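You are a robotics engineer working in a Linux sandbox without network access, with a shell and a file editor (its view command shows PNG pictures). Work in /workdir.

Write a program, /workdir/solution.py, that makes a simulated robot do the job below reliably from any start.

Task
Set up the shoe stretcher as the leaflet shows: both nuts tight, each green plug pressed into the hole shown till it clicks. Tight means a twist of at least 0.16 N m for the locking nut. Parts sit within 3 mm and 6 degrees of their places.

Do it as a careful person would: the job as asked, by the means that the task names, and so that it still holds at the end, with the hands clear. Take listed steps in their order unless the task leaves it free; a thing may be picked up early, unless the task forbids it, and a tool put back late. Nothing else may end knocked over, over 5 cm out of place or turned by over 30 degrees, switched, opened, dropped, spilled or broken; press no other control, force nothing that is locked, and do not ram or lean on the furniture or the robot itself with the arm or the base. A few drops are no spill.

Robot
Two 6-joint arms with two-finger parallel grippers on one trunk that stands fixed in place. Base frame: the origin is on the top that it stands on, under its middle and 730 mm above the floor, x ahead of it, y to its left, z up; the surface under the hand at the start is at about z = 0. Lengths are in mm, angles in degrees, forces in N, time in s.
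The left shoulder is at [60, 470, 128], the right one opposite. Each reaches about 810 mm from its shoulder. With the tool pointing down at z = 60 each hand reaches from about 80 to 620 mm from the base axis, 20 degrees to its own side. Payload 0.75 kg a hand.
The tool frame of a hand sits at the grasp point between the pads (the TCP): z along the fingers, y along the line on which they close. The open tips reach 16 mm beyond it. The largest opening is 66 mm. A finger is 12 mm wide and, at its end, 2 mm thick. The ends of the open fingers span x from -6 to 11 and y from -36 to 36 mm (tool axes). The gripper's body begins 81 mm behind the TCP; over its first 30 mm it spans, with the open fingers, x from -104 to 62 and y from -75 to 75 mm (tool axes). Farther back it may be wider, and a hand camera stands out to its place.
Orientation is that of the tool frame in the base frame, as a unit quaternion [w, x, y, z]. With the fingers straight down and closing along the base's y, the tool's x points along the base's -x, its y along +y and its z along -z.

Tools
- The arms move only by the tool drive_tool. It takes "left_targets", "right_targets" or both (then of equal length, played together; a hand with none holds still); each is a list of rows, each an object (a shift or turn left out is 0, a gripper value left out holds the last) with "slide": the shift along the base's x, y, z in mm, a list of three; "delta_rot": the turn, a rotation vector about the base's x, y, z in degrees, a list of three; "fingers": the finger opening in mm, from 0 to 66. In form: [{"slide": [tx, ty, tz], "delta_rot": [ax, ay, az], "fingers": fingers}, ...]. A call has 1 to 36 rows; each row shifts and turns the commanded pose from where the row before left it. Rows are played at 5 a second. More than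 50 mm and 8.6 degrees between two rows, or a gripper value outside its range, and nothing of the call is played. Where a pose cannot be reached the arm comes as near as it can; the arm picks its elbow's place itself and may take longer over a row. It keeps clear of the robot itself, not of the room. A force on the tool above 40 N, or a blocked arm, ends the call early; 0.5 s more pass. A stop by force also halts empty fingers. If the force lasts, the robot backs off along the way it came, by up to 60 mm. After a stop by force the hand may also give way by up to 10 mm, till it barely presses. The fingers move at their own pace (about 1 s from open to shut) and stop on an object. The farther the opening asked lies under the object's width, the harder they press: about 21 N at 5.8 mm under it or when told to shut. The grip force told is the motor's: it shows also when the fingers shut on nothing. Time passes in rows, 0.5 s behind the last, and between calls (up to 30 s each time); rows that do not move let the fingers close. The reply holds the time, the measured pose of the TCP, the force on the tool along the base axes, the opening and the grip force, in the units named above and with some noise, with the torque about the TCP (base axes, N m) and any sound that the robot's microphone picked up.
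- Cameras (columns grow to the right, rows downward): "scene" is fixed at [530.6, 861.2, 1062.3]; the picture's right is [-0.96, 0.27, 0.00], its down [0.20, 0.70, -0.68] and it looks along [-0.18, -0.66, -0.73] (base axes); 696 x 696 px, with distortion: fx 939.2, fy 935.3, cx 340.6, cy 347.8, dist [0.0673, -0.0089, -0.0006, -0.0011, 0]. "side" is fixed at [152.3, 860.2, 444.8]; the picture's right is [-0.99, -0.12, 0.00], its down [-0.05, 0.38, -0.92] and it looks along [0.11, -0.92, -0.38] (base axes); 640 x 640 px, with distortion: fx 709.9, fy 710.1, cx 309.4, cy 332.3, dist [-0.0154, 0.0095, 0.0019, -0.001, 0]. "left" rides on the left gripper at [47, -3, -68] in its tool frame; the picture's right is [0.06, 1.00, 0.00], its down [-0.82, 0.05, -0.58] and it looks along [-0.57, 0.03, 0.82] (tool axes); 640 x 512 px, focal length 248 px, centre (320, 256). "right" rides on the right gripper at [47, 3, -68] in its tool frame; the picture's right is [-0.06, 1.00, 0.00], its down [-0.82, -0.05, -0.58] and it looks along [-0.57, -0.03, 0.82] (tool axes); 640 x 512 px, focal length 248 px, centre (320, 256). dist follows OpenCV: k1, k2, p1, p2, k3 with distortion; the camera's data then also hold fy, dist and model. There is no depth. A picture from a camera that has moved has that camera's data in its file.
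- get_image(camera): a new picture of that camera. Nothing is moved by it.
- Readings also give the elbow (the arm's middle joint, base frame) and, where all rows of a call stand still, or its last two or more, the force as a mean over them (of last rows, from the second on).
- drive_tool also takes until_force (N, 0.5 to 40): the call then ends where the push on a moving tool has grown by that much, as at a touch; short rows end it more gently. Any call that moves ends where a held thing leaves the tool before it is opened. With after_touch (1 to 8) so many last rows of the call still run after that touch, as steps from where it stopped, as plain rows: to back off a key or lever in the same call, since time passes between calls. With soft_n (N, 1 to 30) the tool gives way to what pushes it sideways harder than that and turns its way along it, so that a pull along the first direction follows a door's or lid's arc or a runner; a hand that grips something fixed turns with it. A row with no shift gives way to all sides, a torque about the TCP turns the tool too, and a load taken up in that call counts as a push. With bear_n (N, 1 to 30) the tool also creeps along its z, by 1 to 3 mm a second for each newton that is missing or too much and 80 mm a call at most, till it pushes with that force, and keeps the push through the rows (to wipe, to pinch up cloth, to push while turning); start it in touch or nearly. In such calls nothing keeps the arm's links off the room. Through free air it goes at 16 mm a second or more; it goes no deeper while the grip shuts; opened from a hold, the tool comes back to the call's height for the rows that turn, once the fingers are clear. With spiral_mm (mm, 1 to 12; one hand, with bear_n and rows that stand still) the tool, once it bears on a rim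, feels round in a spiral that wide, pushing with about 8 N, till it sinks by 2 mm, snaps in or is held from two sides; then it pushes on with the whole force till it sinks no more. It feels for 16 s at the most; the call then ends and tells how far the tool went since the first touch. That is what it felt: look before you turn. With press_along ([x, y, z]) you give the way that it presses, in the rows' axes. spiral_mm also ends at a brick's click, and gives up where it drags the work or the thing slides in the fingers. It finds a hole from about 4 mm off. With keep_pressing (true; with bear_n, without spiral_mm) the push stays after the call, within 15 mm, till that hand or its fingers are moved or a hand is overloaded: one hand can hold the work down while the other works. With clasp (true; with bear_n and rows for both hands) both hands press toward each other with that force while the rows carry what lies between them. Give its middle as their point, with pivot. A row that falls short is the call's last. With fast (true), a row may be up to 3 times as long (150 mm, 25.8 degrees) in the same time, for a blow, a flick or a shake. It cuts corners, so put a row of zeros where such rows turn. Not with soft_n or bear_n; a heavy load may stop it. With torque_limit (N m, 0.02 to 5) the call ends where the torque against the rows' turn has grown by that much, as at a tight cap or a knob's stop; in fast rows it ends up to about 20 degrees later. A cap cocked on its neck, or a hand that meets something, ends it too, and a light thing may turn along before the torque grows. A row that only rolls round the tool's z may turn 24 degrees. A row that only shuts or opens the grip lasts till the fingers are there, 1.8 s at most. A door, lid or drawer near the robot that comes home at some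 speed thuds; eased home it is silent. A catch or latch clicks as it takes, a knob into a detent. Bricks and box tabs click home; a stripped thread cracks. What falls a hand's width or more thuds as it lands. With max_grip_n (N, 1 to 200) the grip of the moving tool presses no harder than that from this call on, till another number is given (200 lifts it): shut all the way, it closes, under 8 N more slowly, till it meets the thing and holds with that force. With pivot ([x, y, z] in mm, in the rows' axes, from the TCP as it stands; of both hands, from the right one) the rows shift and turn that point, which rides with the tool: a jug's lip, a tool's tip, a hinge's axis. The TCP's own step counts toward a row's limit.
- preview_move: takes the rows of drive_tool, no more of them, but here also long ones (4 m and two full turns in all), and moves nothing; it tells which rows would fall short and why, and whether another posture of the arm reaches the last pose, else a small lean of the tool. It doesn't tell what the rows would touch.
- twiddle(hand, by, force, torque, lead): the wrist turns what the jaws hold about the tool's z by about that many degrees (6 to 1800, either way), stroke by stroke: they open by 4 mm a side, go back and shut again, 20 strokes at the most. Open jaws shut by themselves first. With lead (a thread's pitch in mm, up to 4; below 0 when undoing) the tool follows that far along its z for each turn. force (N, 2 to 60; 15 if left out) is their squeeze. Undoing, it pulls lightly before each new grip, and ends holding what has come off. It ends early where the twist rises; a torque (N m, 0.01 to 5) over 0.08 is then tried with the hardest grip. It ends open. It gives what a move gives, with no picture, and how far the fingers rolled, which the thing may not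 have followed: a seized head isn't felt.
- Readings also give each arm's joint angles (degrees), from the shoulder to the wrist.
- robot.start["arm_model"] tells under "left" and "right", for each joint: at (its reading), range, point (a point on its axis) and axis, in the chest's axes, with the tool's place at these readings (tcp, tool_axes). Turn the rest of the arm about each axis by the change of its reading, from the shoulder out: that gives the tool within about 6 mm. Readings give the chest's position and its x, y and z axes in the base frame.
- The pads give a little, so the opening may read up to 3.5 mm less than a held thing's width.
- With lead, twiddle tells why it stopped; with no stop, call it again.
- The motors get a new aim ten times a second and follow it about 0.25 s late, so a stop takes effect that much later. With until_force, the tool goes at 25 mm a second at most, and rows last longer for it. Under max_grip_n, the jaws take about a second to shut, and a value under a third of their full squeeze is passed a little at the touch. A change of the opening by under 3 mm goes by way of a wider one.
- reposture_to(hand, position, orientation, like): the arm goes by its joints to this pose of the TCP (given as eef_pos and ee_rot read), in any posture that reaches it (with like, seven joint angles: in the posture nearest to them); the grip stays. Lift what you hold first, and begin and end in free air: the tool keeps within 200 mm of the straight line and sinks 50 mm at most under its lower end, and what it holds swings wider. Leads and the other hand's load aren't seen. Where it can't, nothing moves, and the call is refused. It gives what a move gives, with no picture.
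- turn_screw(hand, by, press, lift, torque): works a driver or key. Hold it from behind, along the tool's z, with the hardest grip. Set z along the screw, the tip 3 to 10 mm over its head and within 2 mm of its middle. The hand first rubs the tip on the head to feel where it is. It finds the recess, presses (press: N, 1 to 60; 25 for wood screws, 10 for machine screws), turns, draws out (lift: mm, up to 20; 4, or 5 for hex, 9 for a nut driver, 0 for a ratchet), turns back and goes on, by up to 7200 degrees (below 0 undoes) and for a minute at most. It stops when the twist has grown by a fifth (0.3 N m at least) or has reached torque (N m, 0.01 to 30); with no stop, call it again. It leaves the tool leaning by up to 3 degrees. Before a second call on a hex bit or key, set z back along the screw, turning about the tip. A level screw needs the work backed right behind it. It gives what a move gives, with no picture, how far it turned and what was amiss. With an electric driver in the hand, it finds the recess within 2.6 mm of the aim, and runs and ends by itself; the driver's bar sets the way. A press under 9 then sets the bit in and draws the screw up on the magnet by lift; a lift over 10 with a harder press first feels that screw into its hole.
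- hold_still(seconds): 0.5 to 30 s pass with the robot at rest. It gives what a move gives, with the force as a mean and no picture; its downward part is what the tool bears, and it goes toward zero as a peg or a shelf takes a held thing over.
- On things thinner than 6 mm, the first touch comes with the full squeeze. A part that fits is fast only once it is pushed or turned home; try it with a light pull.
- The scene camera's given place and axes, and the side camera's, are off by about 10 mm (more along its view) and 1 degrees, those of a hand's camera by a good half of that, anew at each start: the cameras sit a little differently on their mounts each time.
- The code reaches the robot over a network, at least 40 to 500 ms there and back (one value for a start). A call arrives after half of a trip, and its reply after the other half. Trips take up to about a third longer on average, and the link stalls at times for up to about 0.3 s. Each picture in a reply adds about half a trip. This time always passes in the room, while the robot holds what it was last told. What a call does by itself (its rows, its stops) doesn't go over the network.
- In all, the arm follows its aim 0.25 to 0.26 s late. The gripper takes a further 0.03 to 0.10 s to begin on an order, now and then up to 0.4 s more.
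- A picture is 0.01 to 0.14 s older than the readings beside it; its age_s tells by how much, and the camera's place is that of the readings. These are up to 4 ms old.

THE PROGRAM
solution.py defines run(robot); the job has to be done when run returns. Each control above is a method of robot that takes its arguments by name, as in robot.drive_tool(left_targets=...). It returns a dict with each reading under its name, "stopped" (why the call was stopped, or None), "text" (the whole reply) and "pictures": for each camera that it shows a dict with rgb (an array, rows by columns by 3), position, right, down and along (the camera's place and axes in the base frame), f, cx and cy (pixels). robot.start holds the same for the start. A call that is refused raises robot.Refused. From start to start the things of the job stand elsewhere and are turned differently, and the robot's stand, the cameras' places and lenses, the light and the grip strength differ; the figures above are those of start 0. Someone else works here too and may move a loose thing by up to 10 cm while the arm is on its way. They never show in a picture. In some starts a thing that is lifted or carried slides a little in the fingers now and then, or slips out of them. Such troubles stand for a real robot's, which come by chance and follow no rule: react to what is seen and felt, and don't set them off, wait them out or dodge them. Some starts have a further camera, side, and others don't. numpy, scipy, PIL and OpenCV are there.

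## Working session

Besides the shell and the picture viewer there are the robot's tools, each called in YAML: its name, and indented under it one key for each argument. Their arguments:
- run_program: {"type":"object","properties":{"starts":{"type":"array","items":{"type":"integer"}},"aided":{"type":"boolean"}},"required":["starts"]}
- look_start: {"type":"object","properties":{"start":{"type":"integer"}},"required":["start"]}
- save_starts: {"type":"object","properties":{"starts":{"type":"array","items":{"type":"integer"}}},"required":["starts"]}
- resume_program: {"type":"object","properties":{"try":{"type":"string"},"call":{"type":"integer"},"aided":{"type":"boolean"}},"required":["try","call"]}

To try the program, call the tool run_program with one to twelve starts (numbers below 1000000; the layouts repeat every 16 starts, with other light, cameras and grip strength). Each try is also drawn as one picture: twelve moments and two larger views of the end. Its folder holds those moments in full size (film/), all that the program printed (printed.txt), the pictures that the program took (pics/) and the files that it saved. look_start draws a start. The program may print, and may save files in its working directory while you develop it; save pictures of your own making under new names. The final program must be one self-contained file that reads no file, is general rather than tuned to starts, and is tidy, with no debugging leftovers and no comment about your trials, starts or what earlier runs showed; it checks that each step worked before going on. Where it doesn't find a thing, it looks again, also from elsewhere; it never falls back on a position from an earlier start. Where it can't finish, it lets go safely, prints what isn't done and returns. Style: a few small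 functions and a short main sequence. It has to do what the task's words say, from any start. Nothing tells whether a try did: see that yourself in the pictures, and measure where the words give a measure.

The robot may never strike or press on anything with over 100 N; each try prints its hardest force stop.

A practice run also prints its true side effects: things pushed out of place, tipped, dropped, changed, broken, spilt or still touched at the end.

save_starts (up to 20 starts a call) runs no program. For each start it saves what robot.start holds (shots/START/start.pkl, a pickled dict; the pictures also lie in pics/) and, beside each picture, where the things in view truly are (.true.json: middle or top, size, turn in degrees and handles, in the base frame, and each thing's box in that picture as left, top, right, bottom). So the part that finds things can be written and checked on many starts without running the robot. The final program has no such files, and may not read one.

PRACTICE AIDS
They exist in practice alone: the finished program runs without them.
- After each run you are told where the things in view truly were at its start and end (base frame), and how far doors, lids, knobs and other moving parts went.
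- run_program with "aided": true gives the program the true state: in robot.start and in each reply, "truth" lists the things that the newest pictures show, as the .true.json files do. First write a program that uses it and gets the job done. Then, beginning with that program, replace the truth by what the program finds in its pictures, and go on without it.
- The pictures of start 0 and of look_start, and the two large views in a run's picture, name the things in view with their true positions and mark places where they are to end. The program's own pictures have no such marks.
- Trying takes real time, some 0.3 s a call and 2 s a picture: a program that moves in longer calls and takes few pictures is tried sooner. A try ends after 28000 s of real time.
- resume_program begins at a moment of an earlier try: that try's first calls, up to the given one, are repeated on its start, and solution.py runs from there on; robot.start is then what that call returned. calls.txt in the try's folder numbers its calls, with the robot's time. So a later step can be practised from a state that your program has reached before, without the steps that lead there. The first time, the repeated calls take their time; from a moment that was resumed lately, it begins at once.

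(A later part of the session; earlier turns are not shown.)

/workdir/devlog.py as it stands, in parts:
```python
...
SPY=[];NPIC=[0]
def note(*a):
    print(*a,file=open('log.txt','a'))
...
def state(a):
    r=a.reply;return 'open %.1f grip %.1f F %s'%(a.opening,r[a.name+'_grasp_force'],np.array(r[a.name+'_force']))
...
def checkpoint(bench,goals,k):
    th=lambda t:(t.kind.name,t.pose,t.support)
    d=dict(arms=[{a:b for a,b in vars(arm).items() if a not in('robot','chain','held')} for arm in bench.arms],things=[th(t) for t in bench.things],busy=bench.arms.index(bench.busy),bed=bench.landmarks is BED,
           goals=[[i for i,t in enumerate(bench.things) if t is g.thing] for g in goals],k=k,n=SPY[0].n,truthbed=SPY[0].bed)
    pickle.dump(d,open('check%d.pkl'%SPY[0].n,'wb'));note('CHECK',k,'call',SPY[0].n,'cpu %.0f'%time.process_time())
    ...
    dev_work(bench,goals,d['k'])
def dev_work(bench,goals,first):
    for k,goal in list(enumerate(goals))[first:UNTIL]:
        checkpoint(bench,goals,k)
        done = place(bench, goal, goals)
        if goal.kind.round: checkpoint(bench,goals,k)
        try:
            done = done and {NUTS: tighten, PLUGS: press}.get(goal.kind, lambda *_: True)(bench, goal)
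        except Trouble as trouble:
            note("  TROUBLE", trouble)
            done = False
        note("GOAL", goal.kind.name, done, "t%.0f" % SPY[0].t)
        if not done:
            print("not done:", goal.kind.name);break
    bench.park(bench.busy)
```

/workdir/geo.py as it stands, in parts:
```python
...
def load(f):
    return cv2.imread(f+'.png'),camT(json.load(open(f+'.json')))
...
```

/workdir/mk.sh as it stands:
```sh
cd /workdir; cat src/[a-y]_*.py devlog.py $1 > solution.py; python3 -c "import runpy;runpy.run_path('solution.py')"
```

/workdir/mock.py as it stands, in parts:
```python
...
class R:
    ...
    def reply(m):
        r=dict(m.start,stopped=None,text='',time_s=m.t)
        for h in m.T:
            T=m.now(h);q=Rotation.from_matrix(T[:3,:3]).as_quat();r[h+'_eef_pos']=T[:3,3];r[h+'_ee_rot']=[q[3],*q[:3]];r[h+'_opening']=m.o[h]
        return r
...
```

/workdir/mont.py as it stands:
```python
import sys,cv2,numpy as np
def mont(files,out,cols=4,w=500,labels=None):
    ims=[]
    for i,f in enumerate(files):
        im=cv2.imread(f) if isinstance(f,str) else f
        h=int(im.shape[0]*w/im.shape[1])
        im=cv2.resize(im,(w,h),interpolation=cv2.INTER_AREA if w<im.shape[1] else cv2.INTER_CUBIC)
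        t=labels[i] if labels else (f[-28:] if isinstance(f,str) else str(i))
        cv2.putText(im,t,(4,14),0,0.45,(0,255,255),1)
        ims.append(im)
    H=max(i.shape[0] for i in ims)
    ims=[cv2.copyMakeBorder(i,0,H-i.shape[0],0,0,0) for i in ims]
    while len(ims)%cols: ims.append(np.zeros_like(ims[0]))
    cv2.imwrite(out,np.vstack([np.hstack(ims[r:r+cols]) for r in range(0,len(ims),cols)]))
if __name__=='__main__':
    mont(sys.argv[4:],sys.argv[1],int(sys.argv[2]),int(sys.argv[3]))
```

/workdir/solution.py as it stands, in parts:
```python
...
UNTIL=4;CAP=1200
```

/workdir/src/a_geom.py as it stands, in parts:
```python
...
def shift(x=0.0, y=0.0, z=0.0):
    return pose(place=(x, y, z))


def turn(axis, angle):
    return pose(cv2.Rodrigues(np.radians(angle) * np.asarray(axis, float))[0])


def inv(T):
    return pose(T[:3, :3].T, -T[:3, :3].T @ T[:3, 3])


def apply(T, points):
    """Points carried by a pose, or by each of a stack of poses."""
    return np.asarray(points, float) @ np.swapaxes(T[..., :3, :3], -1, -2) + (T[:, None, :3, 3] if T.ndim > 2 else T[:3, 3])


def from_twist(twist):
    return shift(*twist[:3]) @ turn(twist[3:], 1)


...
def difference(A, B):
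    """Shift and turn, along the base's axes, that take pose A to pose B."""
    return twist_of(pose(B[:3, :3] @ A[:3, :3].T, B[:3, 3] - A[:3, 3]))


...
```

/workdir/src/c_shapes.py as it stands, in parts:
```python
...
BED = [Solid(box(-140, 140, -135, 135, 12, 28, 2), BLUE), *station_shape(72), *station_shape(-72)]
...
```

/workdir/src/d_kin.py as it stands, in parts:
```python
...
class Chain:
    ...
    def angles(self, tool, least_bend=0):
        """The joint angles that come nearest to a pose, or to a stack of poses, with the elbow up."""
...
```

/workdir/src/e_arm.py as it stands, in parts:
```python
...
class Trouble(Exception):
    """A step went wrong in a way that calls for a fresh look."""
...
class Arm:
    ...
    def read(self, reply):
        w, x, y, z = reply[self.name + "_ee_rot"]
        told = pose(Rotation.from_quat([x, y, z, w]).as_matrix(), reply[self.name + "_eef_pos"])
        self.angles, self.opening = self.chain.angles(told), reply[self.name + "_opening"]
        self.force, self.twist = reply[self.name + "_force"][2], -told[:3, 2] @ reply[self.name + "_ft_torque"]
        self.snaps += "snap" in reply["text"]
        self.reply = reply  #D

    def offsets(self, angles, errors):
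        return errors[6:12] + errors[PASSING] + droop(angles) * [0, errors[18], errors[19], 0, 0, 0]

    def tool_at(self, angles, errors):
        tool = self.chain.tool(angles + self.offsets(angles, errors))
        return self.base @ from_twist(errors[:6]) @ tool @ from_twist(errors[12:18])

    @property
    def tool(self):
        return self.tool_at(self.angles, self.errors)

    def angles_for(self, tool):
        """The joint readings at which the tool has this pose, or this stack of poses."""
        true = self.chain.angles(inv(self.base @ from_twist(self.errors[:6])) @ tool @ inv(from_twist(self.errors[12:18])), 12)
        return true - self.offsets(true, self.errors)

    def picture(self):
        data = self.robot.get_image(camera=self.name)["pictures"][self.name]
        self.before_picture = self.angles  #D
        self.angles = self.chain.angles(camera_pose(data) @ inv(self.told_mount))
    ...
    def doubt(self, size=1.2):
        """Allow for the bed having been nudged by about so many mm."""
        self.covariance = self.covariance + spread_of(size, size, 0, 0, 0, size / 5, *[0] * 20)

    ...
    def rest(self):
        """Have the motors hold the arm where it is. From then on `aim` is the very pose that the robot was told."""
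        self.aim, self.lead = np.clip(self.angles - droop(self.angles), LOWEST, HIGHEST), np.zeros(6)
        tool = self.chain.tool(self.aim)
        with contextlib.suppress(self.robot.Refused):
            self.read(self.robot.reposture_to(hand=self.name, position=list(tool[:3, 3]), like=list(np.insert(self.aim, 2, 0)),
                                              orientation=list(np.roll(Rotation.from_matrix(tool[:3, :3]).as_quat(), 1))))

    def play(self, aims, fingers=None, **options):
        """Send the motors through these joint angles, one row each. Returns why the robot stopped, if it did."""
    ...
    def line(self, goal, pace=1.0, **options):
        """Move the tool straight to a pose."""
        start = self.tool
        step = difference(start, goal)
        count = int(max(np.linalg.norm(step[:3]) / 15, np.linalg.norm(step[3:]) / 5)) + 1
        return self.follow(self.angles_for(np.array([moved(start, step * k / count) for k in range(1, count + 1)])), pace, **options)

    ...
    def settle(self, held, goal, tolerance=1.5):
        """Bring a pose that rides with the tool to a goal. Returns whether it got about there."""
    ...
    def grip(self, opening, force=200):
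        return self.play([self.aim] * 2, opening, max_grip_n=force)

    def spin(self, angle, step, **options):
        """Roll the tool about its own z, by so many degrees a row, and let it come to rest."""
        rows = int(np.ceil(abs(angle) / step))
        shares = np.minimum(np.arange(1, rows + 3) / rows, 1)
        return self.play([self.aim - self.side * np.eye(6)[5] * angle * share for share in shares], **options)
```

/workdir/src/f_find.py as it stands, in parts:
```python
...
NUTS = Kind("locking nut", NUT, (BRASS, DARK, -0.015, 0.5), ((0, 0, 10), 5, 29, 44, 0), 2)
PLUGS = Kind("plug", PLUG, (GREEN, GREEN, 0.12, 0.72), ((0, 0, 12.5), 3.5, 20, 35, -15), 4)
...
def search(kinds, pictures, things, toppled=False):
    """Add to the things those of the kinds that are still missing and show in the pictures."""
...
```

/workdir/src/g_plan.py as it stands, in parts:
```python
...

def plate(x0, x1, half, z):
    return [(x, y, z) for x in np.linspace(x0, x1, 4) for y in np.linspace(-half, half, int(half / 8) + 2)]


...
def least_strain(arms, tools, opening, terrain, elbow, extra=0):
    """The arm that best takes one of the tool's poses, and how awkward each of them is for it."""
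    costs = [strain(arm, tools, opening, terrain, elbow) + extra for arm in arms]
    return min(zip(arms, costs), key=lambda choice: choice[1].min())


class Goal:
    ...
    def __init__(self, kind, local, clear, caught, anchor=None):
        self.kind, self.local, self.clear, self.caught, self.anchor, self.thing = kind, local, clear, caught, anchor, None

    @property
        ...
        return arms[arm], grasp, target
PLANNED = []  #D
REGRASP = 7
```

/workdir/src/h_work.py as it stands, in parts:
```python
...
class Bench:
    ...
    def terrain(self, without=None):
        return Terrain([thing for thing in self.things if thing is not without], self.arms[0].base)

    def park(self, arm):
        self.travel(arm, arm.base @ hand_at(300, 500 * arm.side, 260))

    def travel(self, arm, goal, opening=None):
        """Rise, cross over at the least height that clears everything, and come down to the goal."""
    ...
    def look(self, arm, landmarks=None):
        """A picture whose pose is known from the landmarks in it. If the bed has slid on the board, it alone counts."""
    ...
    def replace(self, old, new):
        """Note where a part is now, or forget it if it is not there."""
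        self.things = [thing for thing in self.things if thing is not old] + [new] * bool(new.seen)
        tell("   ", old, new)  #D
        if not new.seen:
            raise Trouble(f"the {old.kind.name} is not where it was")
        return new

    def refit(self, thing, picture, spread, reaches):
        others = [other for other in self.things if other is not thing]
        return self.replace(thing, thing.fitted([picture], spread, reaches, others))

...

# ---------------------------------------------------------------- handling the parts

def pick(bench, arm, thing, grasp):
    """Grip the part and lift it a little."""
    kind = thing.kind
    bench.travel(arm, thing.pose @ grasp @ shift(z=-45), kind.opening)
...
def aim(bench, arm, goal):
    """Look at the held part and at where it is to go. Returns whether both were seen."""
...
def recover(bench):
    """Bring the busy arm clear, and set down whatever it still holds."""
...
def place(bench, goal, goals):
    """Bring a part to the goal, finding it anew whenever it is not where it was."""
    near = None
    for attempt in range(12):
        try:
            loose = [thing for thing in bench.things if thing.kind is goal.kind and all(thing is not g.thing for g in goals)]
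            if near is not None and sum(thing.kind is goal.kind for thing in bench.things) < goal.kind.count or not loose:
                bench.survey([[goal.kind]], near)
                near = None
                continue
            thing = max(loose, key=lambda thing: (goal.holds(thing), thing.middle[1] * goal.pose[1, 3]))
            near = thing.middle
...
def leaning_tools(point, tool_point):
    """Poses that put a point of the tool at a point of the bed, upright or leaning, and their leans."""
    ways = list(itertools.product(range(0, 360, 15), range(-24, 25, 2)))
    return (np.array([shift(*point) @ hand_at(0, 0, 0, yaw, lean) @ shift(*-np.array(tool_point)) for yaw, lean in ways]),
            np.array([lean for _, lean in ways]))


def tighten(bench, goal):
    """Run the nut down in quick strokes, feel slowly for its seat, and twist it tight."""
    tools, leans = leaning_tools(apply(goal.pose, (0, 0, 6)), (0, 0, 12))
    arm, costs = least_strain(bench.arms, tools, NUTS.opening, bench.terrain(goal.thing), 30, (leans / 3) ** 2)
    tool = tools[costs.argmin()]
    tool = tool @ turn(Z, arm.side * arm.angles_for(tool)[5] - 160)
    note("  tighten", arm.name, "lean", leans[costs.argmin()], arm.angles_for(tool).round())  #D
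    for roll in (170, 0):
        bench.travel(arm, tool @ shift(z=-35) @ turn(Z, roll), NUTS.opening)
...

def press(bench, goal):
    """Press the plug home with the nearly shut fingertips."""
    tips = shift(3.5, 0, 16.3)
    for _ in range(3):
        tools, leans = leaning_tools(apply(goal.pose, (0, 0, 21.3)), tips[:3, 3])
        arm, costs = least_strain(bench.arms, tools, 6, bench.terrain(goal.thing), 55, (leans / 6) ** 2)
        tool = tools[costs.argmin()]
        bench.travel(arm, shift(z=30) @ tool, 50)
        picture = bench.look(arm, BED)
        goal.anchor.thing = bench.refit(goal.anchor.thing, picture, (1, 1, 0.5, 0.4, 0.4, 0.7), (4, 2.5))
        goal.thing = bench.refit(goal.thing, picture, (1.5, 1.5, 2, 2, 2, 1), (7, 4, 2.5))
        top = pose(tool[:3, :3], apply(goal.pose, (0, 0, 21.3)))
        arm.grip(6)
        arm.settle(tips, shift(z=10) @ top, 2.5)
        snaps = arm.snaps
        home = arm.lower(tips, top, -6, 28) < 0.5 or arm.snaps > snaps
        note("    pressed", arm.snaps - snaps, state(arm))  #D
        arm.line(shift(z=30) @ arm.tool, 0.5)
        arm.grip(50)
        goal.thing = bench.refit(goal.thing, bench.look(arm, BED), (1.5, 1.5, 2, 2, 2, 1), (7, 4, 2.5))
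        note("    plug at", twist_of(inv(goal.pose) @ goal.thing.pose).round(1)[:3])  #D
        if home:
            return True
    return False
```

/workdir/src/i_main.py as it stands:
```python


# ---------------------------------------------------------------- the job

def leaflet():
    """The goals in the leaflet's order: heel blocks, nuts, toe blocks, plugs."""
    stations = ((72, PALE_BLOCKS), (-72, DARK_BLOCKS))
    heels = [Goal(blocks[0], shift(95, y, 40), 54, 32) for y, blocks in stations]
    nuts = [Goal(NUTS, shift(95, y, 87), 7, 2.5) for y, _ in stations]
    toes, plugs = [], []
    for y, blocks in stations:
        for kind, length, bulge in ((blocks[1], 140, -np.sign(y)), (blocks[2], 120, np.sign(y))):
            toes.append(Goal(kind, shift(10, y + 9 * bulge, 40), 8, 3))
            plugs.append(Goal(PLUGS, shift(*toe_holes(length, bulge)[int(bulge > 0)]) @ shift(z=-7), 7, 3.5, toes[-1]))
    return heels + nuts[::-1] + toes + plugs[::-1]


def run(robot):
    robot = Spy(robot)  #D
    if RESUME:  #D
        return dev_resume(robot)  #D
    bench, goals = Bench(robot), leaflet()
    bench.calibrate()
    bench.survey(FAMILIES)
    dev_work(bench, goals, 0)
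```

```bash
cd /workdir; grep "final" runs/018_start44/log.txt | head -24 | cut -c13-130; for s in 34 36 42; do echo == $s; grep -A1 -B0 "stroke [7-9]\|stroke 1[01]\|turned\|locking nut sup" runs/018_start$s/log.txt | grep "stroke [7-9]\|stroke 1[01]\|turned\|locking nut sup" | sed 's/.*true/true/' | awk '/stroke|turned/{printf "%s -> ", substr($0,5,18)} /true/{print $NF, $(NF-2)}' | grep -A1 "stroke 7" | head -0; done; python3 - <<'E'
import re
for s in (34,36,42):
    print('==',s);y=None
    for l in open(f'/workdir/runs/018_start{s}/log.txt'):
        m=re.search(r'locking nut sup.* y(-?\d+)',l)
        if m: y=int(m.group(1)); 
        m=re.match(r'\s+(stroke \d+|turned) ([\d.]+)',l)
        if m and float(m.group(2))>2000: print(m.group(1),round(float(m.group(2))),y)
E
grep -h "grip [0-9]" runs/01[1-7]*/log.txt 2>/dev/null | head -3; python3 - <<'E'
import pickle,glob
for f in sorted(glob.glob('/workdir/shots/*/start.pkl'))[:1]:
    d=pickle.load(open(f,'rb'));print(d['text'][:1500])
E
```

```text
spin -82.1 lag 0.9 twist 0.12 [ 95.2 -71.4 102.2] open 28.7 grip 32.6 F [-1.9 -1.6 -2.6]
spin -81.2 lag 1.0 twist 0.16 [ 95.2 -71.4 102.2] open 28.7 grip 32.8 F [-0.3  0.5 -2.3]
spin -80.5 lag 1.2 twist 0.17 [ 95.1 -71.4 102.2] open 28.7 grip 33.5 F [-0.7 -0.6 -2.8]
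spin -79.4 lag 1.2 twist 0.20 [ 95.1 -71.5 102.2] open 28.7 grip 32.8 F [-0.4 -1.  -2.1]
spin -78.8 lag 1.6 twist 0.17 [ 95.1 -71.5 102.2] open 28.7 grip 33.3 F [-1.  -0.6 -2.7]
spin -77.6 lag 1.4 twist 0.20 [ 95.1 -71.5 102.2] open 28.7 grip 32.7 F [ 0.   0.3 -1.8]
spin -76.7 lag 1.4 twist 0.23 [ 95.1 -71.5 102.1] open 28.7 grip 33.0 F [ 0.  -0.5 -1.7]
spin -75.7 lag 1.5 twist 0.24 [ 95.1 -71.5 102.1] open 28.7 grip 33.1 F [-0.5 -0.8 -1.8]
spin -74.8 lag 1.5 twist 0.27 [ 95.1 -71.5 102.1] open 28.7 grip 33.4 F [ 0.2 -0.8 -1.6]
spin -74.0 lag 1.8 twist 0.25 [ 95.1 -71.5 102.1] open 28.7 grip 33.2 F [ 1.4  1.1 -2. ]
spin -73.0 lag 1.8 twist 0.29 [ 95.  -71.5 102.1] open 28.7 grip 33.4 F [ 1.7  1.4 -0.6]
spin -72.5 lag 2.2 twist 0.30 [ 95.  -71.5 102.1] open 28.7 grip 32.8 F [ 1.2  1.1 -2. ]
spin -71.1 lag 1.8 twist 0.27 [ 95.  -71.5 102.1] open 28.7 grip 33.4 F [ 0.5 -0.4 -1. ]
spin -70.2 lag 2.0 twist 0.26 [ 95.  -71.6 102.1] open 28.7 grip 33.2 F [ 2.4  2.3 -1. ]
spin -69.2 lag 2.0 twist 0.34 [ 95.  -71.6 102.2] open 28.7 grip 33.2 F [1.3 1.3 0. ]
spin -68.0 lag 1.7 twist 0.27 [ 95.  -71.6 102.2] open 28.7 grip 32.9 F [-1.3 -1.8 -1.7]
spin -67.2 lag 2.0 twist 0.33 [ 95.  -71.6 102.2] open 28.7 grip 33.0 F [ 1.5  1.2 -0.9]
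spin -66.2 lag 2.0 twist 0.23 [ 94.9 -71.5 102.2] open 28.9 grip 32.8 F [ 2.8  1.4 -1.4]
spin -63.6 lag 0.3 twist 0.05 [ 94.8 -72.  102.3] open 28.2 grip 33.2 F [ 2.1  0.5 -0.4]
spin -63.3 lag 1.1 twist 0.19 [ 94.8 -72.  102.3] open 28.0 grip 32.9 F [-0.7 -1.1 -2.3]
spin -159.2 lag 0.9 twist 0.11 [ 94.2 -70.3 102.6] open 29.0 grip 32.6 F [-1.2 -2.1 -0.2]
spin -159.1 lag 1.8 twist 0.24 [ 94.2 -70.4 102.6] open 29.0 grip 32.5 F [5.8 5.2 0.3]
spin -156.8 lag 0.5 twist 0.07 [ 94.2 -70.4 102.6] open 29.0 grip 33.0 F [ 1.2  0.8 -0.1]
spin -155.7 lag 0.4 twist 0.03 [ 94.2 -70.4 102.6] open 29.0 grip 33.2 F [0.8 0.9 0.2]
== 34
== 36
== 42
== 34
stroke 7 2089 -66
stroke 8 2189 -145
turned 2199 -145
stroke 7 2090 -143
stroke 8 2184 130
turned 2214 130
== 36
stroke 7 2089 155
stroke 8 2168 77
turned 2216 77
stroke 7 2090 -148
stroke 8 2172 130
stroke 9 2201 110
turned 2207 110
== 42
stroke 7 2090 67
stroke 8 2200 -22
stroke 9 2219 -22
stroke 10 2238 -22
stroke 11 2258 -22
turned 2278 -22
  shut [-1.66 -0.52 -0.5  -0.44 -0.06  0.34] open 0.1 grip 24.9 F [-0.4  1.1  2.1] 
  held [ 0.14 -1.22 -1.16  2.1  -0.5   0.61] sup 0.27 n 224 open 0.1 grip 24.0 F [ 1.   0.2 -4.5] 
  down to 52 [-0.31 -0.65 47.91 -0.71  1.21 -0.18] open 0.1 grip 24.4 F [ 11.4 -11.    3.8] 
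time_s: 0.0
left_eef_pos: [341.2, 90.1, 255.9]
left_ee_rot: [-0.005, 0.002, 1.0, 0.007]
left_force: [0.3, -0.3, -0.2]
left_ft_torque: [0.01, 0.03, -0.03]
left_opening: 66.0
left_grasp_force: 0.1
left_joint angles: [53.5, 27.0, 0.0, 46.1, 0.0, 108.0, 53.2]
left_elbow: [172.7, 318.1, 364.6]
right_eef_pos: [313.7, -161.5, 229.9]
right_ee_rot: [-0.004, -0.002, 1.0, -0.006]
right_force: [-0.4, -0.3, 0.6]
right_ft_torque: [0.02, 0.05, -0.03]
right_opening: 65.9
right_grasp_force: 0.0
right_joint angles: [50.6, 8.4, 0.0, 79.0, 0.0, 93.5, 50.4]
right_elbow: [127.8, -391.2, 415.6]
chest position: [-0.1, 0.2, 128.0]
chest axes: [[1.0, 0.0, 0.0], [0.0, 1.0, 0.0], [0.0, 0.0, 1.0]]
```

```bash
cd /workdir; python3 - <<'E'
import re
p='src/h_work.py';s=open(p).read()
a=s.index('def tighten(bench, goal):');b=s.index('def press(bench, goal):')
s=s[:a]+'''def stroke(arm, quick):
    """Turn the nut: so far quickly and lightly gripped, and the rest of the way in small steps with the hardest grip.
    Returns whether it has come tight."""
    end = arm.roll + STROKE
    if quick > 20:
        arm.grip(0, 10)
        if abs(arm.opening - NUTS.width) > 4:
            raise Trouble("the grip missed the locking nut")
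        arm.spin(quick, 20)
        note("      spun", arm.tool[:3, 3].round(1), "twist %.2f" % arm.twist, state(arm))  #D
    if quick < STROKE / 2:
        arm.grip(0)
        while arm.roll < end - 3:
            arm.spin(3 if arm.twist < 0.15 else 1, 3)
            note("      final", "spin %.1f lag %.1f twist %.2f" % (arm.angles[5], arm.side * (arm.angles - arm.aim)[5], arm.twist), arm.tool[:3, 3].round(1), state(arm))  #D
            if arm.twist > max(0.3, 0.0125 * arm.squeeze):
                return True
    return False


def tighten(bench, goal):
    """Run the nut down its thread stroke by stroke, until it is tight."""
    tools, leans = leaning_tools(apply(goal.pose, (0, 0, 12)), (0, 0, 12))
    arm, costs = least_strain(bench.arms, shift(z=-6) @ tools, NUTS.opening, bench.terrain(goal.thing), 30, (leans / 3) ** 2)
    tool = tools[costs.argmin()]
    tool = tool @ turn(Z, arm.side * arm.angles_for(tool)[5] - 160)
    note("  tighten", arm.name, "lean", leans[costs.argmin()], arm.angles_for(tool).round())  #D
    for roll in (170, 0):
        bench.travel(arm, tool @ shift(z=-30) @ turn(Z, roll), NUTS.opening)
        arm.doubt()
        bench.look(arm, BED)
    axis = inv(from_twist(arm.errors[12:18]))
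    arm.settle(axis, tool, 3)
    while goal.turned < THREAD + 3 * STROKE:
        arm.steady(axis, shift(z=-7 * min(goal.turned / THREAD, 1)) @ tool)
        note("    stroke", round(goal.turned))  #D
        start = arm.roll
        try:
            tight = stroke(arm, min(THREAD - 40 - goal.turned, STROKE))
        finally:
            goal.turned += arm.roll - start
            arm.grip(NUTS.opening)
        if tight:
            note("    turned", round(goal.turned))  #D
            arm.line(arm.tool @ shift(z=-35))
            goal.thing = bench.refit(goal.thing, bench.look(arm, BED), (0.5, 0.5, 2, 1, 1, 1), (6, 4, 2.5))
            return
        arm.spin(arm.side * arm.aim[5] - 160, 23.5)
        goal.thing = bench.refit(goal.thing, bench.look(arm, BED), (0.5, 0.5, 2, 1, 1, 1), (6, 4, 2.5))
    raise Trouble("the locking nut does not come tight")


'''+s[b:]
s=s.replace('''# ---------------------------------------------------------------- handling the parts
''','''# ---------------------------------------------------------------- handling the parts

THREAD, STROKE = 2160, 315

''')
s=s.replace('''        if home:
            return True
    return False
''','''        if home:
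            return
    raise Trouble("the plug does not click")
''')
open(p,'w').write(s)

p='src/e_arm.py';s=open(p).read()
s=s.replace('''        self.snaps += "snap" in reply["text"]
''','''        self.squeeze = reply[self.name + "_grasp_force"]
        self.snaps += "snap" in reply["text"]
''')
s=s.replace('''    def angles_for(self, tool):''','''    @property
    def roll(self):
        return -self.side * self.angles[5]

    def angles_for(self, tool):''')
a=s.index('    def spin(self')
s=s[:a]+'''    def spin(self, angle, step):
        """Roll the tool about its own z, by so many degrees a row, and let it come to rest."""
        rows = int(np.ceil(abs(angle) / step))
        shares = np.minimum(np.arange(1, rows + 2) / rows, 1)
        stopped = self.play([self.aim - self.side * np.eye(6)[5] * angle * share for share in shares])
        if stopped:
            raise Trouble(stopped)

    def steady(self, held, goal):
        """Bring a riding pose to a goal for good: rolling to and fro shakes the joints free of their friction."""
        for _ in range(5):
            error = difference(self.tool @ held, goal)[:3]
            note("      steady", -error.round(1), self.lead)  #D
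            if np.linalg.norm(error / (1.5, 1.5, 2.5)) < 1 and not self.lead.any():
                break
            change = 0.7 * (self.angles_for(goal @ inv(held)) - self.angles) * [1, 1, 1, 1, 1, 0] - self.lead
            self.lead = np.zeros(6)
            self.play([self.aim + change - self.side * np.eye(6)[5] * roll for roll in (0, 22, 44, 66, 44, 22, 0, 0)])
'''
open(p,'w').write(s)

p='src/g_plan.py';s=open(p).read()
s=s.replace('''        self.kind, self.local, self.clear, self.caught, self.anchor, self.thing = kind, local, clear, caught, anchor, None
''','''        self.kind, self.local, self.clear, self.caught, self.anchor = kind, local, clear, caught, anchor
        self.thing, self.turned, self.done = None, 0, False
''')
s=s.replace('''PLANNED = []  #D
REGRASP = 7''','''PLANNED = []  #D''')
s=s.replace('''def plate(x0''','''REGRASP = 7


def plate(x0''')
open(p,'w').write(s)

p='devlog.py';s=open(p).read()
a=s.index('def dev_work')
s=s[:a]+'''def dev_work(bench,goals,first):
    for k,goal in list(enumerate(goals))[first:UNTIL]:
        checkpoint(bench,goals,k)
        done = place(bench, goal, goals)
        if goal.kind.round: checkpoint(bench,goals,k)
        for _ in range(3 if done and goal.kind.round else 0):
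            try:
                {NUTS: tighten, PLUGS: press}[goal.kind](bench, goal);done=True;break
            except Trouble as trouble:
                note("  TROUBLE", trouble)
                done = False
                recover(bench)
        note("GOAL", goal.kind.name, done, "t%.0f" % SPY[0].t)
        if not done:
            print("not done:", goal.kind.name);break
    bench.park(bench.busy)
'''
open(p,'w').write(s)
E
ls runs/018_start44/ | head -30; cat > exp.py <<'E'
RESUME='/workdir/runs/018_start44/check422.pkl'
CAP=2300
E
sh mk.sh exp.py; python3 -c "import solution"; tail -3 runs/018_start44/calls.txt; sed -n 420,424p runs/018_start44/calls.txt | cut -c1-150
```

```text
calls.txt
check122.pkl
check163.pkl
check210.pkl
check323.pkl
check41.pkl
check422.pkl
film
film.png
log.txt
looks.pkl
pics
printed.txt
solution.py
499 776.7 s get_image
500 777.9 s drive_tool
501 782.7 s drive_tool
420 628.5 s drive_tool
421 629.9 s drive_tool
422 629.9 s get_image
423 636.3 s drive_tool
424 636.3 s get_image
```

```bash
cd /workdir; sed -i 's/    if RESUME:  #D/    if RESUME and robot.start["time_s"] > 1:  #D/' src/i_main.py; sh mk.sh exp.py; python3 -c "import solution"; (while sleep 60; do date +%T; free -m | sed -n 2p; ps aux | grep -c "python"; uptime; done > /tmp/mon.txt 2>&1 &)
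```

```text
(no output)
```

resume_program:
  try: "018_start44"
  call: 422
  aided: true

```text
start 44: the program ran to its end; ended at 946 s after 205 calls; force stops 0; side effects: none; picture: runs/019_start44/film.png
truly, at the start (base frame, mm): long pale toe block middle [380.0, 133.0, 38.0], turned -90.0 degrees; short pale toe block middle [390.0, 212.0, 38.0], turned -90.0 degrees; pale heel block middle [412.0, 300.0, 32.0], turned -90.0 degrees; long dark toe block middle [380.0, -243.0, 38.0], turned -90.0 degrees; short dark toe block middle [501.0, -346.0, 38.0], turned 9.0 degrees; dark heel block middle [412.0, -410.0, 32.0], turned -90.0 degrees; bunion plug middle [245.0, 113.0, 23.0], turned 14.0 degrees; bunion plug middle [164.0, 176.0, 11.0], turned 95.0 degrees; locking nut middle [177.0, 129.0, 14.0], turned 87.0 degrees; bunion plug middle [427.0, -494.0, 11.0], turned -121.0 degrees; bunion plug middle [245.0, -392.0, 23.0], turned 56.0 degrees; locking nut middle [341.0, -443.0, 20.0], turned -118.0 degrees; shoe stretcher bed middle [350.0, -55.0, 53.0], turned -90.0 degrees; cream work board middle [350.0, -55.0, 12.0], turned -90.0 degrees; shoe stretcher leaflet middle [625.0, -49.0, 133.0], turned -90.0 degrees
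truly, at the end (base frame, mm): long pale toe block middle [380.0, 133.0, 38.0], turned -90.0 degrees; short pale toe block middle [390.0, 212.0, 38.0], turned -90.0 degrees; pale heel block middle [446.0, 18.0, 60.0], turned -90.0 degrees; long dark toe block middle [380.0, -243.0, 38.0], turned -90.0 degrees; short dark toe block middle [501.0, -346.0, 38.0], turned 9.0 degrees; dark heel block middle [447.0, -127.0, 60.0], turned -90.0 degrees; bunion plug middle [245.0, 113.0, 23.0], turned 14.0 degrees; bunion plug middle [164.0, 176.0, 11.0], turned 95.0 degrees; locking nut middle [447.0, 22.0, 97.0], turned -46.0 degrees; bunion plug middle [427.0, -494.0, 11.0], turned -121.0 degrees; bunion plug middle [245.0, -392.0, 23.0], turned 56.0 degrees; locking nut middle [445.0, -127.0, 88.0], turned 159.0 degrees
not done: locking nut
```

```bash
cd /workdir; cut -c1-170 runs/019_start44/log.txt | grep -v "look#" | head -90; tail -5 /tmp/mon.txt
```

```text
CHECK 3 call 422 cpu 1
  survey 0 [('locking nut', 95.0, -72.0, 91.0, 0.66), ('locking nut', 94.0, 72.0, 98.0, 0.65)]
  survey 0 [('locking nut', 95.0, -72.0, 91.0, 0.66), ('locking nut', 94.0, 72.0, 98.0, 0.65)]
  survey 0 [('locking nut', 95.0, -72.0, 91.0, 0.66), ('locking nut', 94.0, 72.0, 98.0, 0.65)]
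  survey 0 [('locking nut', 95.0, -72.0, 91.0, 0.66), ('locking nut', 94.0, 72.0, 98.0, 0.65)]
  survey 0 [('locking nut', 95.0, -72.0, 91.0, 0.66), ('locking nut', 94.0, 72.0, 98.0, 0.65)]
  survey 0 [('locking nut', 95.0, -72.0, 91.0, 0.66), ('locking nut', 94.0, 72.0, 98.0, 0.65)]
  survey 0 [('locking nut', 95.0, -72.0, 91.0, 0.66), ('locking nut', 94.0, 72.0, 98.0, 0.65)]
  survey 0 [('locking nut', 95.0, -72.0, 91.0, 0.66), ('locking nut', 94.0, 72.0, 98.0, 0.65)]
  survey 0 [('locking nut', 95.0, -72.0, 91.0, 0.66), ('locking nut', 94.0, 72.0, 98.0, 0.65)]
  survey 0 [('locking nut', 95.0, -72.0, 91.0, 0.66), ('locking nut', 94.0, 72.0, 98.0, 0.65)]
  survey 0 [('locking nut', 95.0, -72.0, 91.0, 0.66), ('locking nut', 94.0, 72.0, 98.0, 0.65)]
  survey 0 [('locking nut', 95.0, -72.0, 91.0, 0.66), ('locking nut', 94.0, 72.0, 98.0, 0.65)]
CHECK 3 call 626 cpu 31
GOAL locking nut False t943
 00:28:05 up  6:21,  0 users,  load average: 0.12, 0.06, 0.01
00:29:05
Mem:            3987         353        3664          13         186        3634
3
 00:29:05 up  6:22,  0 users,  load average: 0.08, 0.06, 0.01
```

```bash
cd /workdir; python3 - <<'E'
p='src/h_work.py';s=open(p).read()
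s=s.replace('''    near = None
    for attempt in range(12):''','''    near = goal.thing = None
    for attempt in range(12):''')
open(p,'w').write(s)
E
cat > exp.py <<'E'
RESUME='/workdir/runs/018_start44/check422.pkl'
CAP=2300;UNTIL=4
E
sh mk.sh exp.py
```

```text
(no output)
```

resume_program:
  try: "018_start44"
  call: 422
  aided: true

```text
start 44: the program ran to its end; ended at 898 s after 195 calls; force stops 0; side effects: none; picture: runs/020_start44/film.png
truly, at the start (base frame, mm): long pale toe block middle [380.0, 133.0, 38.0], turned -90.0 degrees; short pale toe block middle [390.0, 212.0, 38.0], turned -90.0 degrees; pale heel block middle [412.0, 300.0, 32.0], turned -90.0 degrees; long dark toe block middle [380.0, -243.0, 38.0], turned -90.0 degrees; short dark toe block middle [501.0, -346.0, 38.0], turned 9.0 degrees; dark heel block middle [412.0, -410.0, 32.0], turned -90.0 degrees; bunion plug middle [245.0, 113.0, 23.0], turned 14.0 degrees; bunion plug middle [164.0, 176.0, 11.0], turned 95.0 degrees; locking nut middle [177.0, 129.0, 14.0], turned 87.0 degrees; bunion plug middle [427.0, -494.0, 11.0], turned -121.0 degrees; bunion plug middle [245.0, -392.0, 23.0], turned 56.0 degrees; locking nut middle [341.0, -443.0, 20.0], turned -118.0 degrees; shoe stretcher bed middle [350.0, -55.0, 53.0], turned -90.0 degrees; cream work board middle [350.0, -55.0, 12.0], turned -90.0 degrees; shoe stretcher leaflet middle [625.0, -49.0, 133.0], turned -90.0 degrees
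truly, at the end (base frame, mm): long pale toe block middle [379.0, 134.0, 38.0], turned -90.0 degrees; short pale toe block middle [389.0, 212.0, 38.0], turned -90.0 degrees; pale heel block middle [446.0, 19.0, 60.0], turned -88.0 degrees; long dark toe block middle [380.0, -243.0, 38.0], turned -90.0 degrees; short dark toe block middle [501.0, -345.0, 38.0], turned 9.0 degrees; dark heel block middle [446.0, -125.0, 60.0], turned -90.0 degrees; bunion plug middle [244.0, 113.0, 23.0], turned 14.0 degrees; bunion plug middle [164.0, 176.0, 11.0], turned 95.0 degrees; locking nut middle [444.0, 18.0, 88.0], turned -18.0 degrees; bunion plug middle [427.0, -494.0, 11.0], turned -121.0 degrees; bunion plug middle [245.0, -392.0, 23.0], turned 56.0 degrees; locking nut middle [444.0, -126.0, 88.0], turned 159.0 degrees
```

```bash
cd /workdir; cut -c1-150 runs/020_start44/log.txt | grep -v "look#" | head -120
```

```text
CHECK 3 call 422 cpu 1
CHECK 3 call 422 cpu 1
  tighten left lean 8 [ 49.  47.  40.   3.  84. 160.]
      steady [-0.4  0.  -3.1] [-0.1   0.55  0.27 -0.18 -0.17 -0.1 ]
      steady [-0.9 -0.8 -3.2] [0. 0. 0. 0. 0. 0.]
      steady [-0.  -0.5 -2. ] [0. 0. 0. 0. 0. 0.]
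    stroke 0
      spun [ 94.3  71.4 116.3] twist -0.02 open 28.7 grip 7.9 F [ 5.2 -5.8  2.5]
    #3 locking nut sup 0.60 at [94.4 71.6 87.8] t0 d [0.1 0.1 0.3] | true [0.5 0.4 0.2] t0 y0
      steady [ 0.7  1.3 -0. ] [0. 0. 0. 0. 0. 0.]
    stroke 315
      spun [ 93.   70.7 113.5] twist 0.07 open 27.4 grip 8.1 F [ 4.  -3.9  1.4]
    #4 locking nut sup 0.59 at [94.3 71.6 87.5] t0 d [-0.1 -0.  -0.3] | true [ 0.6  0.4 -0.5] t0 y44
      steady [ 0.2  1.5 -3.1] [0. 0. 0. 0. 0. 0.]
      steady [ 0.4 -1.2 -1.2] [0. 0. 0. 0. 0. 0.]
    stroke 629
      spun [ 92.4  71.1 113.8] twist 0.02 open 27.4 grip 8.0 F [-10.    9.5 -11. ]
    #5 locking nut sup 0.61 at [94.3 71.4 86.1] t0 d [-0.1 -0.1 -1.4] | true [ 0.7  0.5 -0.1] t0 y89
      steady [0.9 0.5 4.3] [0. 0. 0. 0. 0. 0.]
      steady [-0.4 -1.1  2.8] [0. 0. 0. 0. 0. 0.]
      steady [ 0.2 -1.1  4.4] [0. 0. 0. 0. 0. 0.]
      steady [-0.4  0.1  3.8] [0. 0. 0. 0. 0. 0.]
      steady [ 0.5 -1.   3.6] [0. 0. 0. 0. 0. 0.]
    stroke 944
      spun [ 93.3  70.5 107.8] twist 0.07 open 27.3 grip 9.0 F [-1.2  1.6 -0.1]
    #6 locking nut sup 0.55 at [94.1 71.6 85.5] t0 d [-0.2  0.2 -0.6] | true [ 0.9  0.4 -1.5] t0 y134
      steady [ 1.1  3.8 -5.3] [0. 0. 0. 0. 0. 0.]
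      steady [-0.4 -0.4 -2.8] [0. 0. 0. 0. 0. 0.]
      steady [-0.1 -1.2 -0.6] [0. 0. 0. 0. 0. 0.]
    stroke 1258
      spun [ 93.2  70.8 107.2] twist 0.06 open 27.7 grip 9.7 F [-2.4  3.4 -6.2]
    #7 locking nut sup 0.64 at [94.1 71.7 84.1] t0 d [ 0.   0.1 -1.4] | true [ 0.9  0.3 -1.1] t0 y178
      steady [-0.1 -0.2  2.6] [0. 0. 0. 0. 0. 0.]
      steady [-0.8 -0.9  1.4] [0. 0. 0. 0. 0. 0.]
    stroke 1573
      spun [ 93.4  70.5 106.7] twist 0.08 open 27.6 grip 8.6 F [ 3.7 -5.3 -0.2]
    #8 locking nut sup 0.58 at [94.2 71.7 83. ] t0 d [ 0.1  0.1 -1.1] | true [ 0.8  0.2 -1. ] t0 y-137
      steady [-0.3 -0.8 -1.8] [0. 0. 0. 0. 0. 0.]
    stroke 1887
      spun [ 94.1  72.5 106.6] twist 0.04 open 28.1 grip 9.8 F [-9.1 11.1 -9. ]
    #9 locking nut sup 0.60 at [93.9 72.1 81.8] t0 d [-0.2  0.3 -1.2] | true [ 1.  -0.1 -0.8] t0 y-8
      steady [-0.4  1.7 -2.8] [0. 0. 0. 0. 0. 0.]
      steady [ 0.9 -1.7  0.3] [0. 0. 0. 0. 0. 0.]
      steady [-0.6 -0.6  0.7] [0. 0. 0. 0. 0. 0.]
    stroke 2119
      final spin 157.8 lag 0.8 twist 0.12 [ 91.9  71.8 104.7] open 27.5 grip 33.4 F [ 5.2 -5.  -0.4]
      final spin 155.1 lag 1.1 twist 0.13 [ 91.9  72.1 104.7] open 27.5 grip 33.3 F [-8.4 10.6 -6. ]
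      final spin 151.9 lag 0.9 twist 0.13 [ 92.   72.2 104.7] open 27.4 grip 33.1 F [-5.3  6.8 -3. ]
      final spin 149.2 lag 1.2 twist 0.14 [ 92.   72.4 104.7] open 27.4 grip 33.5 F [-4.7  5.1 -2.3]
      final spin 146.1 lag 1.1 twist 0.14 [ 92.1  72.3 104.5] open 27.4 grip 33.0 F [ 10.4 -11.2   4.6]
      final spin 143.0 lag 1.0 twist 0.14 [ 92.2  72.6 104.5] open 27.3 grip 32.7 F [-7.   9.3 -5.9]
      final spin 139.8 lag 0.8 twist 0.10 [ 92.3  72.8 104.5] open 27.3 grip 32.7 F [-8.6 10.  -6.7]
      final spin 136.8 lag 0.8 twist 0.12 [ 92.4  72.9 104.5] open 27.4 grip 33.4 F [-8.5  9.7 -5.7]
      final spin 134.0 lag 1.0 twist 0.14 [ 92.4  73.  104.5] open 27.3 grip 33.0 F [-9.  11.7 -6. ]
      final spin 130.9 lag 0.9 twist 0.09 [ 92.6  72.8 104.6] open 27.3 grip 32.6 F [  9.5 -10.1   4.4]
      final spin 127.6 lag 0.6 twist 0.07 [ 92.6  73.  104.5] open 27.3 grip 32.7 F [-7.4  9.6 -6.8]
      final spin 124.7 lag 0.7 twist 0.15 [ 92.5  73.3 104.7] open 27.4 grip 32.5 F [ 0.7 -1.2 -0.1]
      final spin 121.7 lag 0.7 twist 0.12 [ 92.5  73.3 104.6] open 27.6 grip 33.4 F [-5.5  7.2 -3.3]
      final spin 118.9 lag 0.9 twist 0.13 [ 92.6  73.4 104.7] open 27.6 grip 32.9 F [-2.3  2.6 -1.2]
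      final spin 115.7 lag 0.7 twist 0.13 [ 92.6  73.4 104.7] open 27.6 grip 32.9 F [-5.5  6.6 -3.6]
      final spin 112.7 lag 0.7 twist 0.10 [ 92.6  73.5 104.7] open 27.6 grip 32.8 F [-5.4  8.5 -3.8]
      final spin 109.8 lag 0.8 twist 0.13 [ 92.7  73.5 104.8] open 27.7 grip 33.2 F [-5.5  6.6 -3.8]
      final spin 106.3 lag 0.3 twist 0.11 [ 92.9  73.5 104.8] open 27.7 grip 33.0 F [-5.3  6.5 -3.4]
      final spin 103.6 lag 0.6 twist 0.07 [ 92.9  73.6 104.9] open 27.7 grip 33.6 F [-7.7  9.2 -5.6]
      final spin 100.8 lag 0.8 twist 0.08 [ 93.   73.5 104.8] open 27.7 grip 33.2 F [-5.7  7.2 -2.1]
      final spin 97.4 lag 0.4 twist 0.11 [ 93.   73.6 105. ] open 27.7 grip 32.7 F [-5.6  6.4 -3.5]
      final spin 94.5 lag 0.5 twist 0.07 [ 93.   73.6 105. ] open 27.7 grip 32.7 F [-6.8  8.3 -5. ]
      final spin 91.5 lag 0.5 twist 0.11 [ 93.1  73.5 104.9] open 27.7 grip 33.1 F [-5.5  5.5 -4.6]
      final spin 88.4 lag 0.4 twist 0.05 [ 93.1  73.6 105. ] open 27.7 grip 33.0 F [-8.   7.8 -4. ]
      final spin 85.5 lag 0.5 twist 0.07 [ 93.4  73.4 105.1] open 27.7 grip 32.6 F [-5.   5.8 -2.7]
      final spin 82.6 lag 0.6 twist 0.08 [ 93.5  73.2 105.2] open 27.7 grip 33.0 F [ 6.1 -5.9 -0.7]
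      final spin 79.5 lag 0.5 twist 0.07 [ 93.5  73.3 105.1] open 27.7 grip 32.9 F [ 7.1 -7.8  0. ]
      final spin 76.4 lag 0.4 twist 0.13 [ 93.6  73.2 105.2] open 27.7 grip 33.0 F [ 5.7 -5.7  0.6]
      final spin 73.2 lag 0.2 twist 0.07 [ 93.6  73.2 105.2] open 27.7 grip 33.3 F [ 5.  -5.2  1.1]
      final spin 70.3 lag 0.3 twist 0.07 [ 93.7  73.1 105.2] open 27.7 grip 32.8 F [ 5.4 -5.1 -0.6]
      final spin 67.2 lag 0.2 twist 0.06 [ 93.7  73.2 105.2] open 27.7 grip 32.7 F [ 2.6 -4.1  0.1]
      final spin 64.3 lag 0.3 twist 0.05 [ 93.8  73.1 105.3] open 27.7 grip 33.2 F [ 5.6 -6.5  0. ]
      final spin 61.0 lag 0.0 twist 0.05 [ 93.8  73.1 105.3] open 27.7 grip 33.1 F [ 4.2 -4.6 -0.4]
      final spin 58.0 lag 0.0 twist 0.04 [ 93.7  73.  105.3] open 27.7 grip 33.3 F [ 2.9 -2.5 -0.7]
      final spin 55.4 lag 0.4 twist 0.04 [ 93.8  73.  105.3] open 27.4 grip 33.1 F [ 8.2 -9.7 -1.2]
      final spin 52.5 lag 0.5 twist 0.06 [ 93.8  73.  105.3] open 27.4 grip 32.9 F [ 4.2 -4.   0. ]
      final spin 49.3 lag 0.3 twist 0.05 [ 93.9  72.9 105.4] open 27.7 grip 33.3 F [ 2.1 -2.9 -0.6]
      final spin 46.0 lag -0.0 twist 0.04 [ 93.9  72.8 105.4] open 27.7 grip 32.4 F [ 6.4 -6.   0.1]
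      final spin 43.3 lag 0.3 twist 0.05 [ 94.   72.7 105.4] open 27.6 grip 33.3 F [ 8.3 -9.4  0.4]
      final spin 40.2 lag 0.2 twist 0.01 [ 94.   72.7 105.5] open 27.6 grip 33.0 F [ 8.  -9.  -0.7]
      final spin 37.2 lag 0.2 twist 0.05 [ 93.9  72.7 105.5] open 27.6 grip 33.2 F [-6.7  5.1 -5.2]
      final spin 34.2 lag 0.2 twist 0.04 [ 93.9  72.7 105.4] open 27.6 grip 33.2 F [ 8.2 -8.9  1.3]
      final spin 31.3 lag 0.3 twist 0.05 [ 93.8  72.8 105.5] open 27.1 grip 32.8 F [ 3.  -3.7  0.1]
      final spin 27.9 lag -0.1 twist 0.04 [ 94.   72.5 105.5] open 27.1 grip 32.7 F [ 11.9 -13.3   2.1]
      final spin 25.2 lag 0.2 twist 0.03 [ 93.9  72.5 105.5] open 27.0 grip 32.7 F [ 13.3 -15.7   3.7]
      final spin 22.4 lag 0.4 twist 0.06 [ 93.7  72.6 105.7] open 27.0 grip 33.0 F [-2.6  1.4 -3.2]
      final spin 19.1 lag 0.1 twist 0.09 [ 93.8  72.5 105.7] open 27.1 grip 33.4 F [-3.3  3.  -4. ]
      final spin 16.3 lag 0.3 twist 0.07 [ 93.7  72.4 105.6] open 27.1 grip 33.4 F [-2.5  3.2 -4.3]
      final spin 13.5 lag 0.5 twist 0.08 [ 93.7  72.4 105.8] open 26.8 grip 33.3 F [-2.3  3.3 -3.4]
      final spin 10.4 lag 0.4 twist 0.08 [ 93.7  72.3 105.8] open 26.8 grip 33.1 F [-4.3  4.8 -5. ]
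      final spin 7.2 lag 0.2 twist 0.07 [ 93.8  72.1 105.9] open 26.7 grip 32.9 F [-5.3  4.7 -4.7]
      final spin 4.5 lag 0.5 twist 0.08 [ 93.7  72.1 105.9] open 26.7 grip 33.0 F [-3.8  5.6 -4.6]
      final spin 1.5 lag 0.5 twist 0.08 [ 93.6  72.  106. ] open 26.7 grip 33.1 F [-6.9  7.1 -5.2]
      final spin -1.6 lag 0.4 twist 0.13 [ 93.6  71.9 106.1] open 26.7 grip 33.2 F [-6.8  6.9 -6.4]
      final spin -4.8 lag 0.2 twist 0.10 [ 93.6  71.9 106.2] open 26.6 grip 33.5 F [-6.4  7.7 -7.4]
      final spin -7.1 lag 0.9 twist 0.13 [ 93.5  71.9 106.2] open 26.6 grip 32.9 F [-6.   6.9 -7. ]
      final spin -10.6 lag 0.4 twist 0.11 [ 93.5  71.8 106.3] open 27.1 grip 32.5 F [-6.5  8.4 -6.1]
      final spin -13.5 lag 0.5 twist 0.08 [ 93.4  72.  106.3] open 27.1 grip 32.8 F [-7.2  8.7 -5.7]
      final spin -16.4 lag 0.6 twist 0.12 [ 93.4  71.8 106.3] open 27.1 grip 33.6 F [-2.4  1.9 -1.9]
      final spin -19.1 lag 0.9 twist 0.13 [ 93.4  71.8 106.4] open 27.1 grip 32.8 F [-3.5  4.  -2.3]
      final spin -22.5 lag 0.5 twist 0.13 [ 93.2  71.8 106.4] open 27.1 grip 32.9 F [-5.1  4.8 -4.1]
      final spin -25.3 lag 0.7 twist 0.11 [ 93.3  71.6 106.4] open 27.2 grip 33.0 F [ 10.  -12.2   4.6]
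      final spin -28.5 lag 0.5 twist 0.15 [ 93.   71.7 106.4] open 27.2 grip 33.0 F [-6.6  8.3 -7.1]
      final spin -29.1 lag 0.9 twist 0.11 [ 93.1  71.7 106.3] open 27.2 grip 33.7 F [-8.   9.6 -4.3]
      final spin -32.5 lag 0.5 twist 0.13 [ 93.1  71.4 106.4] open 27.0 grip 33.1 F [-3.4  3.3 -1.6]
      final spin -35.3 lag 0.7 twist 0.13 [ 93.   71.4 106.5] open 27.0 grip 33.0 F [-8.4  9.5 -5.7]
      final spin -38.1 lag 0.9 twist 0.14 [ 93.   71.3 106.4] open 27.0 grip 32.7 F [ 6.5 -7.2  0.4]
      final spin -41.3 lag 0.7 twist 0.13 [ 92.9  71.2 106.4] open 27.3 grip 32.8 F [ 12.9 -14.8   5.2]
      final spin -44.6 lag 0.4 twist 0.11 [ 92.9  71.2 106.4] open 27.3 grip 33.1 F [ 7.6 -8.9  1.8]
      final spin -47.2 lag 0.8 twist 0.14 [ 92.8  71.2 106.3] open 27.3 grip 32.7 F [ 6.1 -7.8  0.2]
      final spin -50.1 lag 0.9 twist 0.10 [ 92.7  71.1 106.3] open 27.4 grip 32.9 F [ 4.  -5.3 -0.2]
      final spin -53.2 lag 0.8 twist 0.12 [ 92.7  71.1 106.3] open 27.4 grip 32.4 F [ 6.  -6.  -0.6]
      final spin -56.7 lag 0.3 twist 0.14 [ 92.6  71.3 106.3] open 27.4 grip 32.5 F [ 3.1 -3.4 -0.5]
      final spin -59.2 lag 0.8 twist 0.11 [ 92.5  71.4 106.3] open 27.4 grip 32.8 F [ 3.9 -4.3 -0.7]
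      final spin -62.5 lag 0.5 twist 0.10 [ 92.4  71.4 106.3] open 27.4 grip 33.0 F [ 1.4 -2.2  0.6]
```

```bash
cd /workdir; cut -c1-130 runs/020_start44/log.txt | grep -v "look#" | tail -n +121 | awk '/final/{printf "%s/%s ", $7,$(NF-7)=="open"?$(NF-6):""; next}{print}' | cut -c1-900; grep -c final runs/020_start44/log.txt; python3 mont.py tmp/m.png 2 500 $(ls runs/020_start44/pics/*left.png | tail -4)
```

```text
0.09/ 0.13/ 0.11/ 0.07/ 0.08/27.5 0.08/ 0.10/ 0.06/27.6 0.06/27.2 0.11/27.2 0.07/ 0.08/ 0.09/27.2 0.04/ 0.03/27.2 0.09/ 0.04/27.2 0.08/27.1 0.04/27.1 0.05/ 0.08/27.4 0.03/ 0.05/27.4 0.09/27.3 0.02/ 0.10/27.2 0.03/ 0.07/27.2 0.04/27.2 0.06/     #10 locking nut sup 0.57 at [94.  72.4 80.9] t1 d [ 0.1  0.4 -0.9] | true [ 0.9 -0.5 -0.9] t0 y45
      steady [ 0.9  1.1 -3. ] [0. 0. 0. 0. 0. 0.]
      steady [-0.4 -0.4  3.6] [0. 0. 0. 0. 0. 0.]
      steady [-0.5 -1.  -0.4] [0. 0. 0. 0. 0. 0.]
    stroke 2431
0.12/ 0.15/27.1 0.12/ 0.11/27.1 0.14/27.1 0.17/27.0 0.14/27.0 0.11/ 0.11/27.1 0.10/27.1 0.08/27.1 0.11/27.5 0.10/27.5 0.12/27.5 0.08/27.5 0.08/ 0.11/ 0.09/27.5 0.10/27.5 0.09/ 0.09/27.5 0.33/ 0.38/ 0.46/27.7     turned 2494
    #11 locking nut sup 0.65 at [94.  72.2 81.1] t0 d [-0.1 -0.3  0.2] | true [ 0.9 -0.2 -1.1] t0 y-18
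GOAL locking nut True t893
129
```

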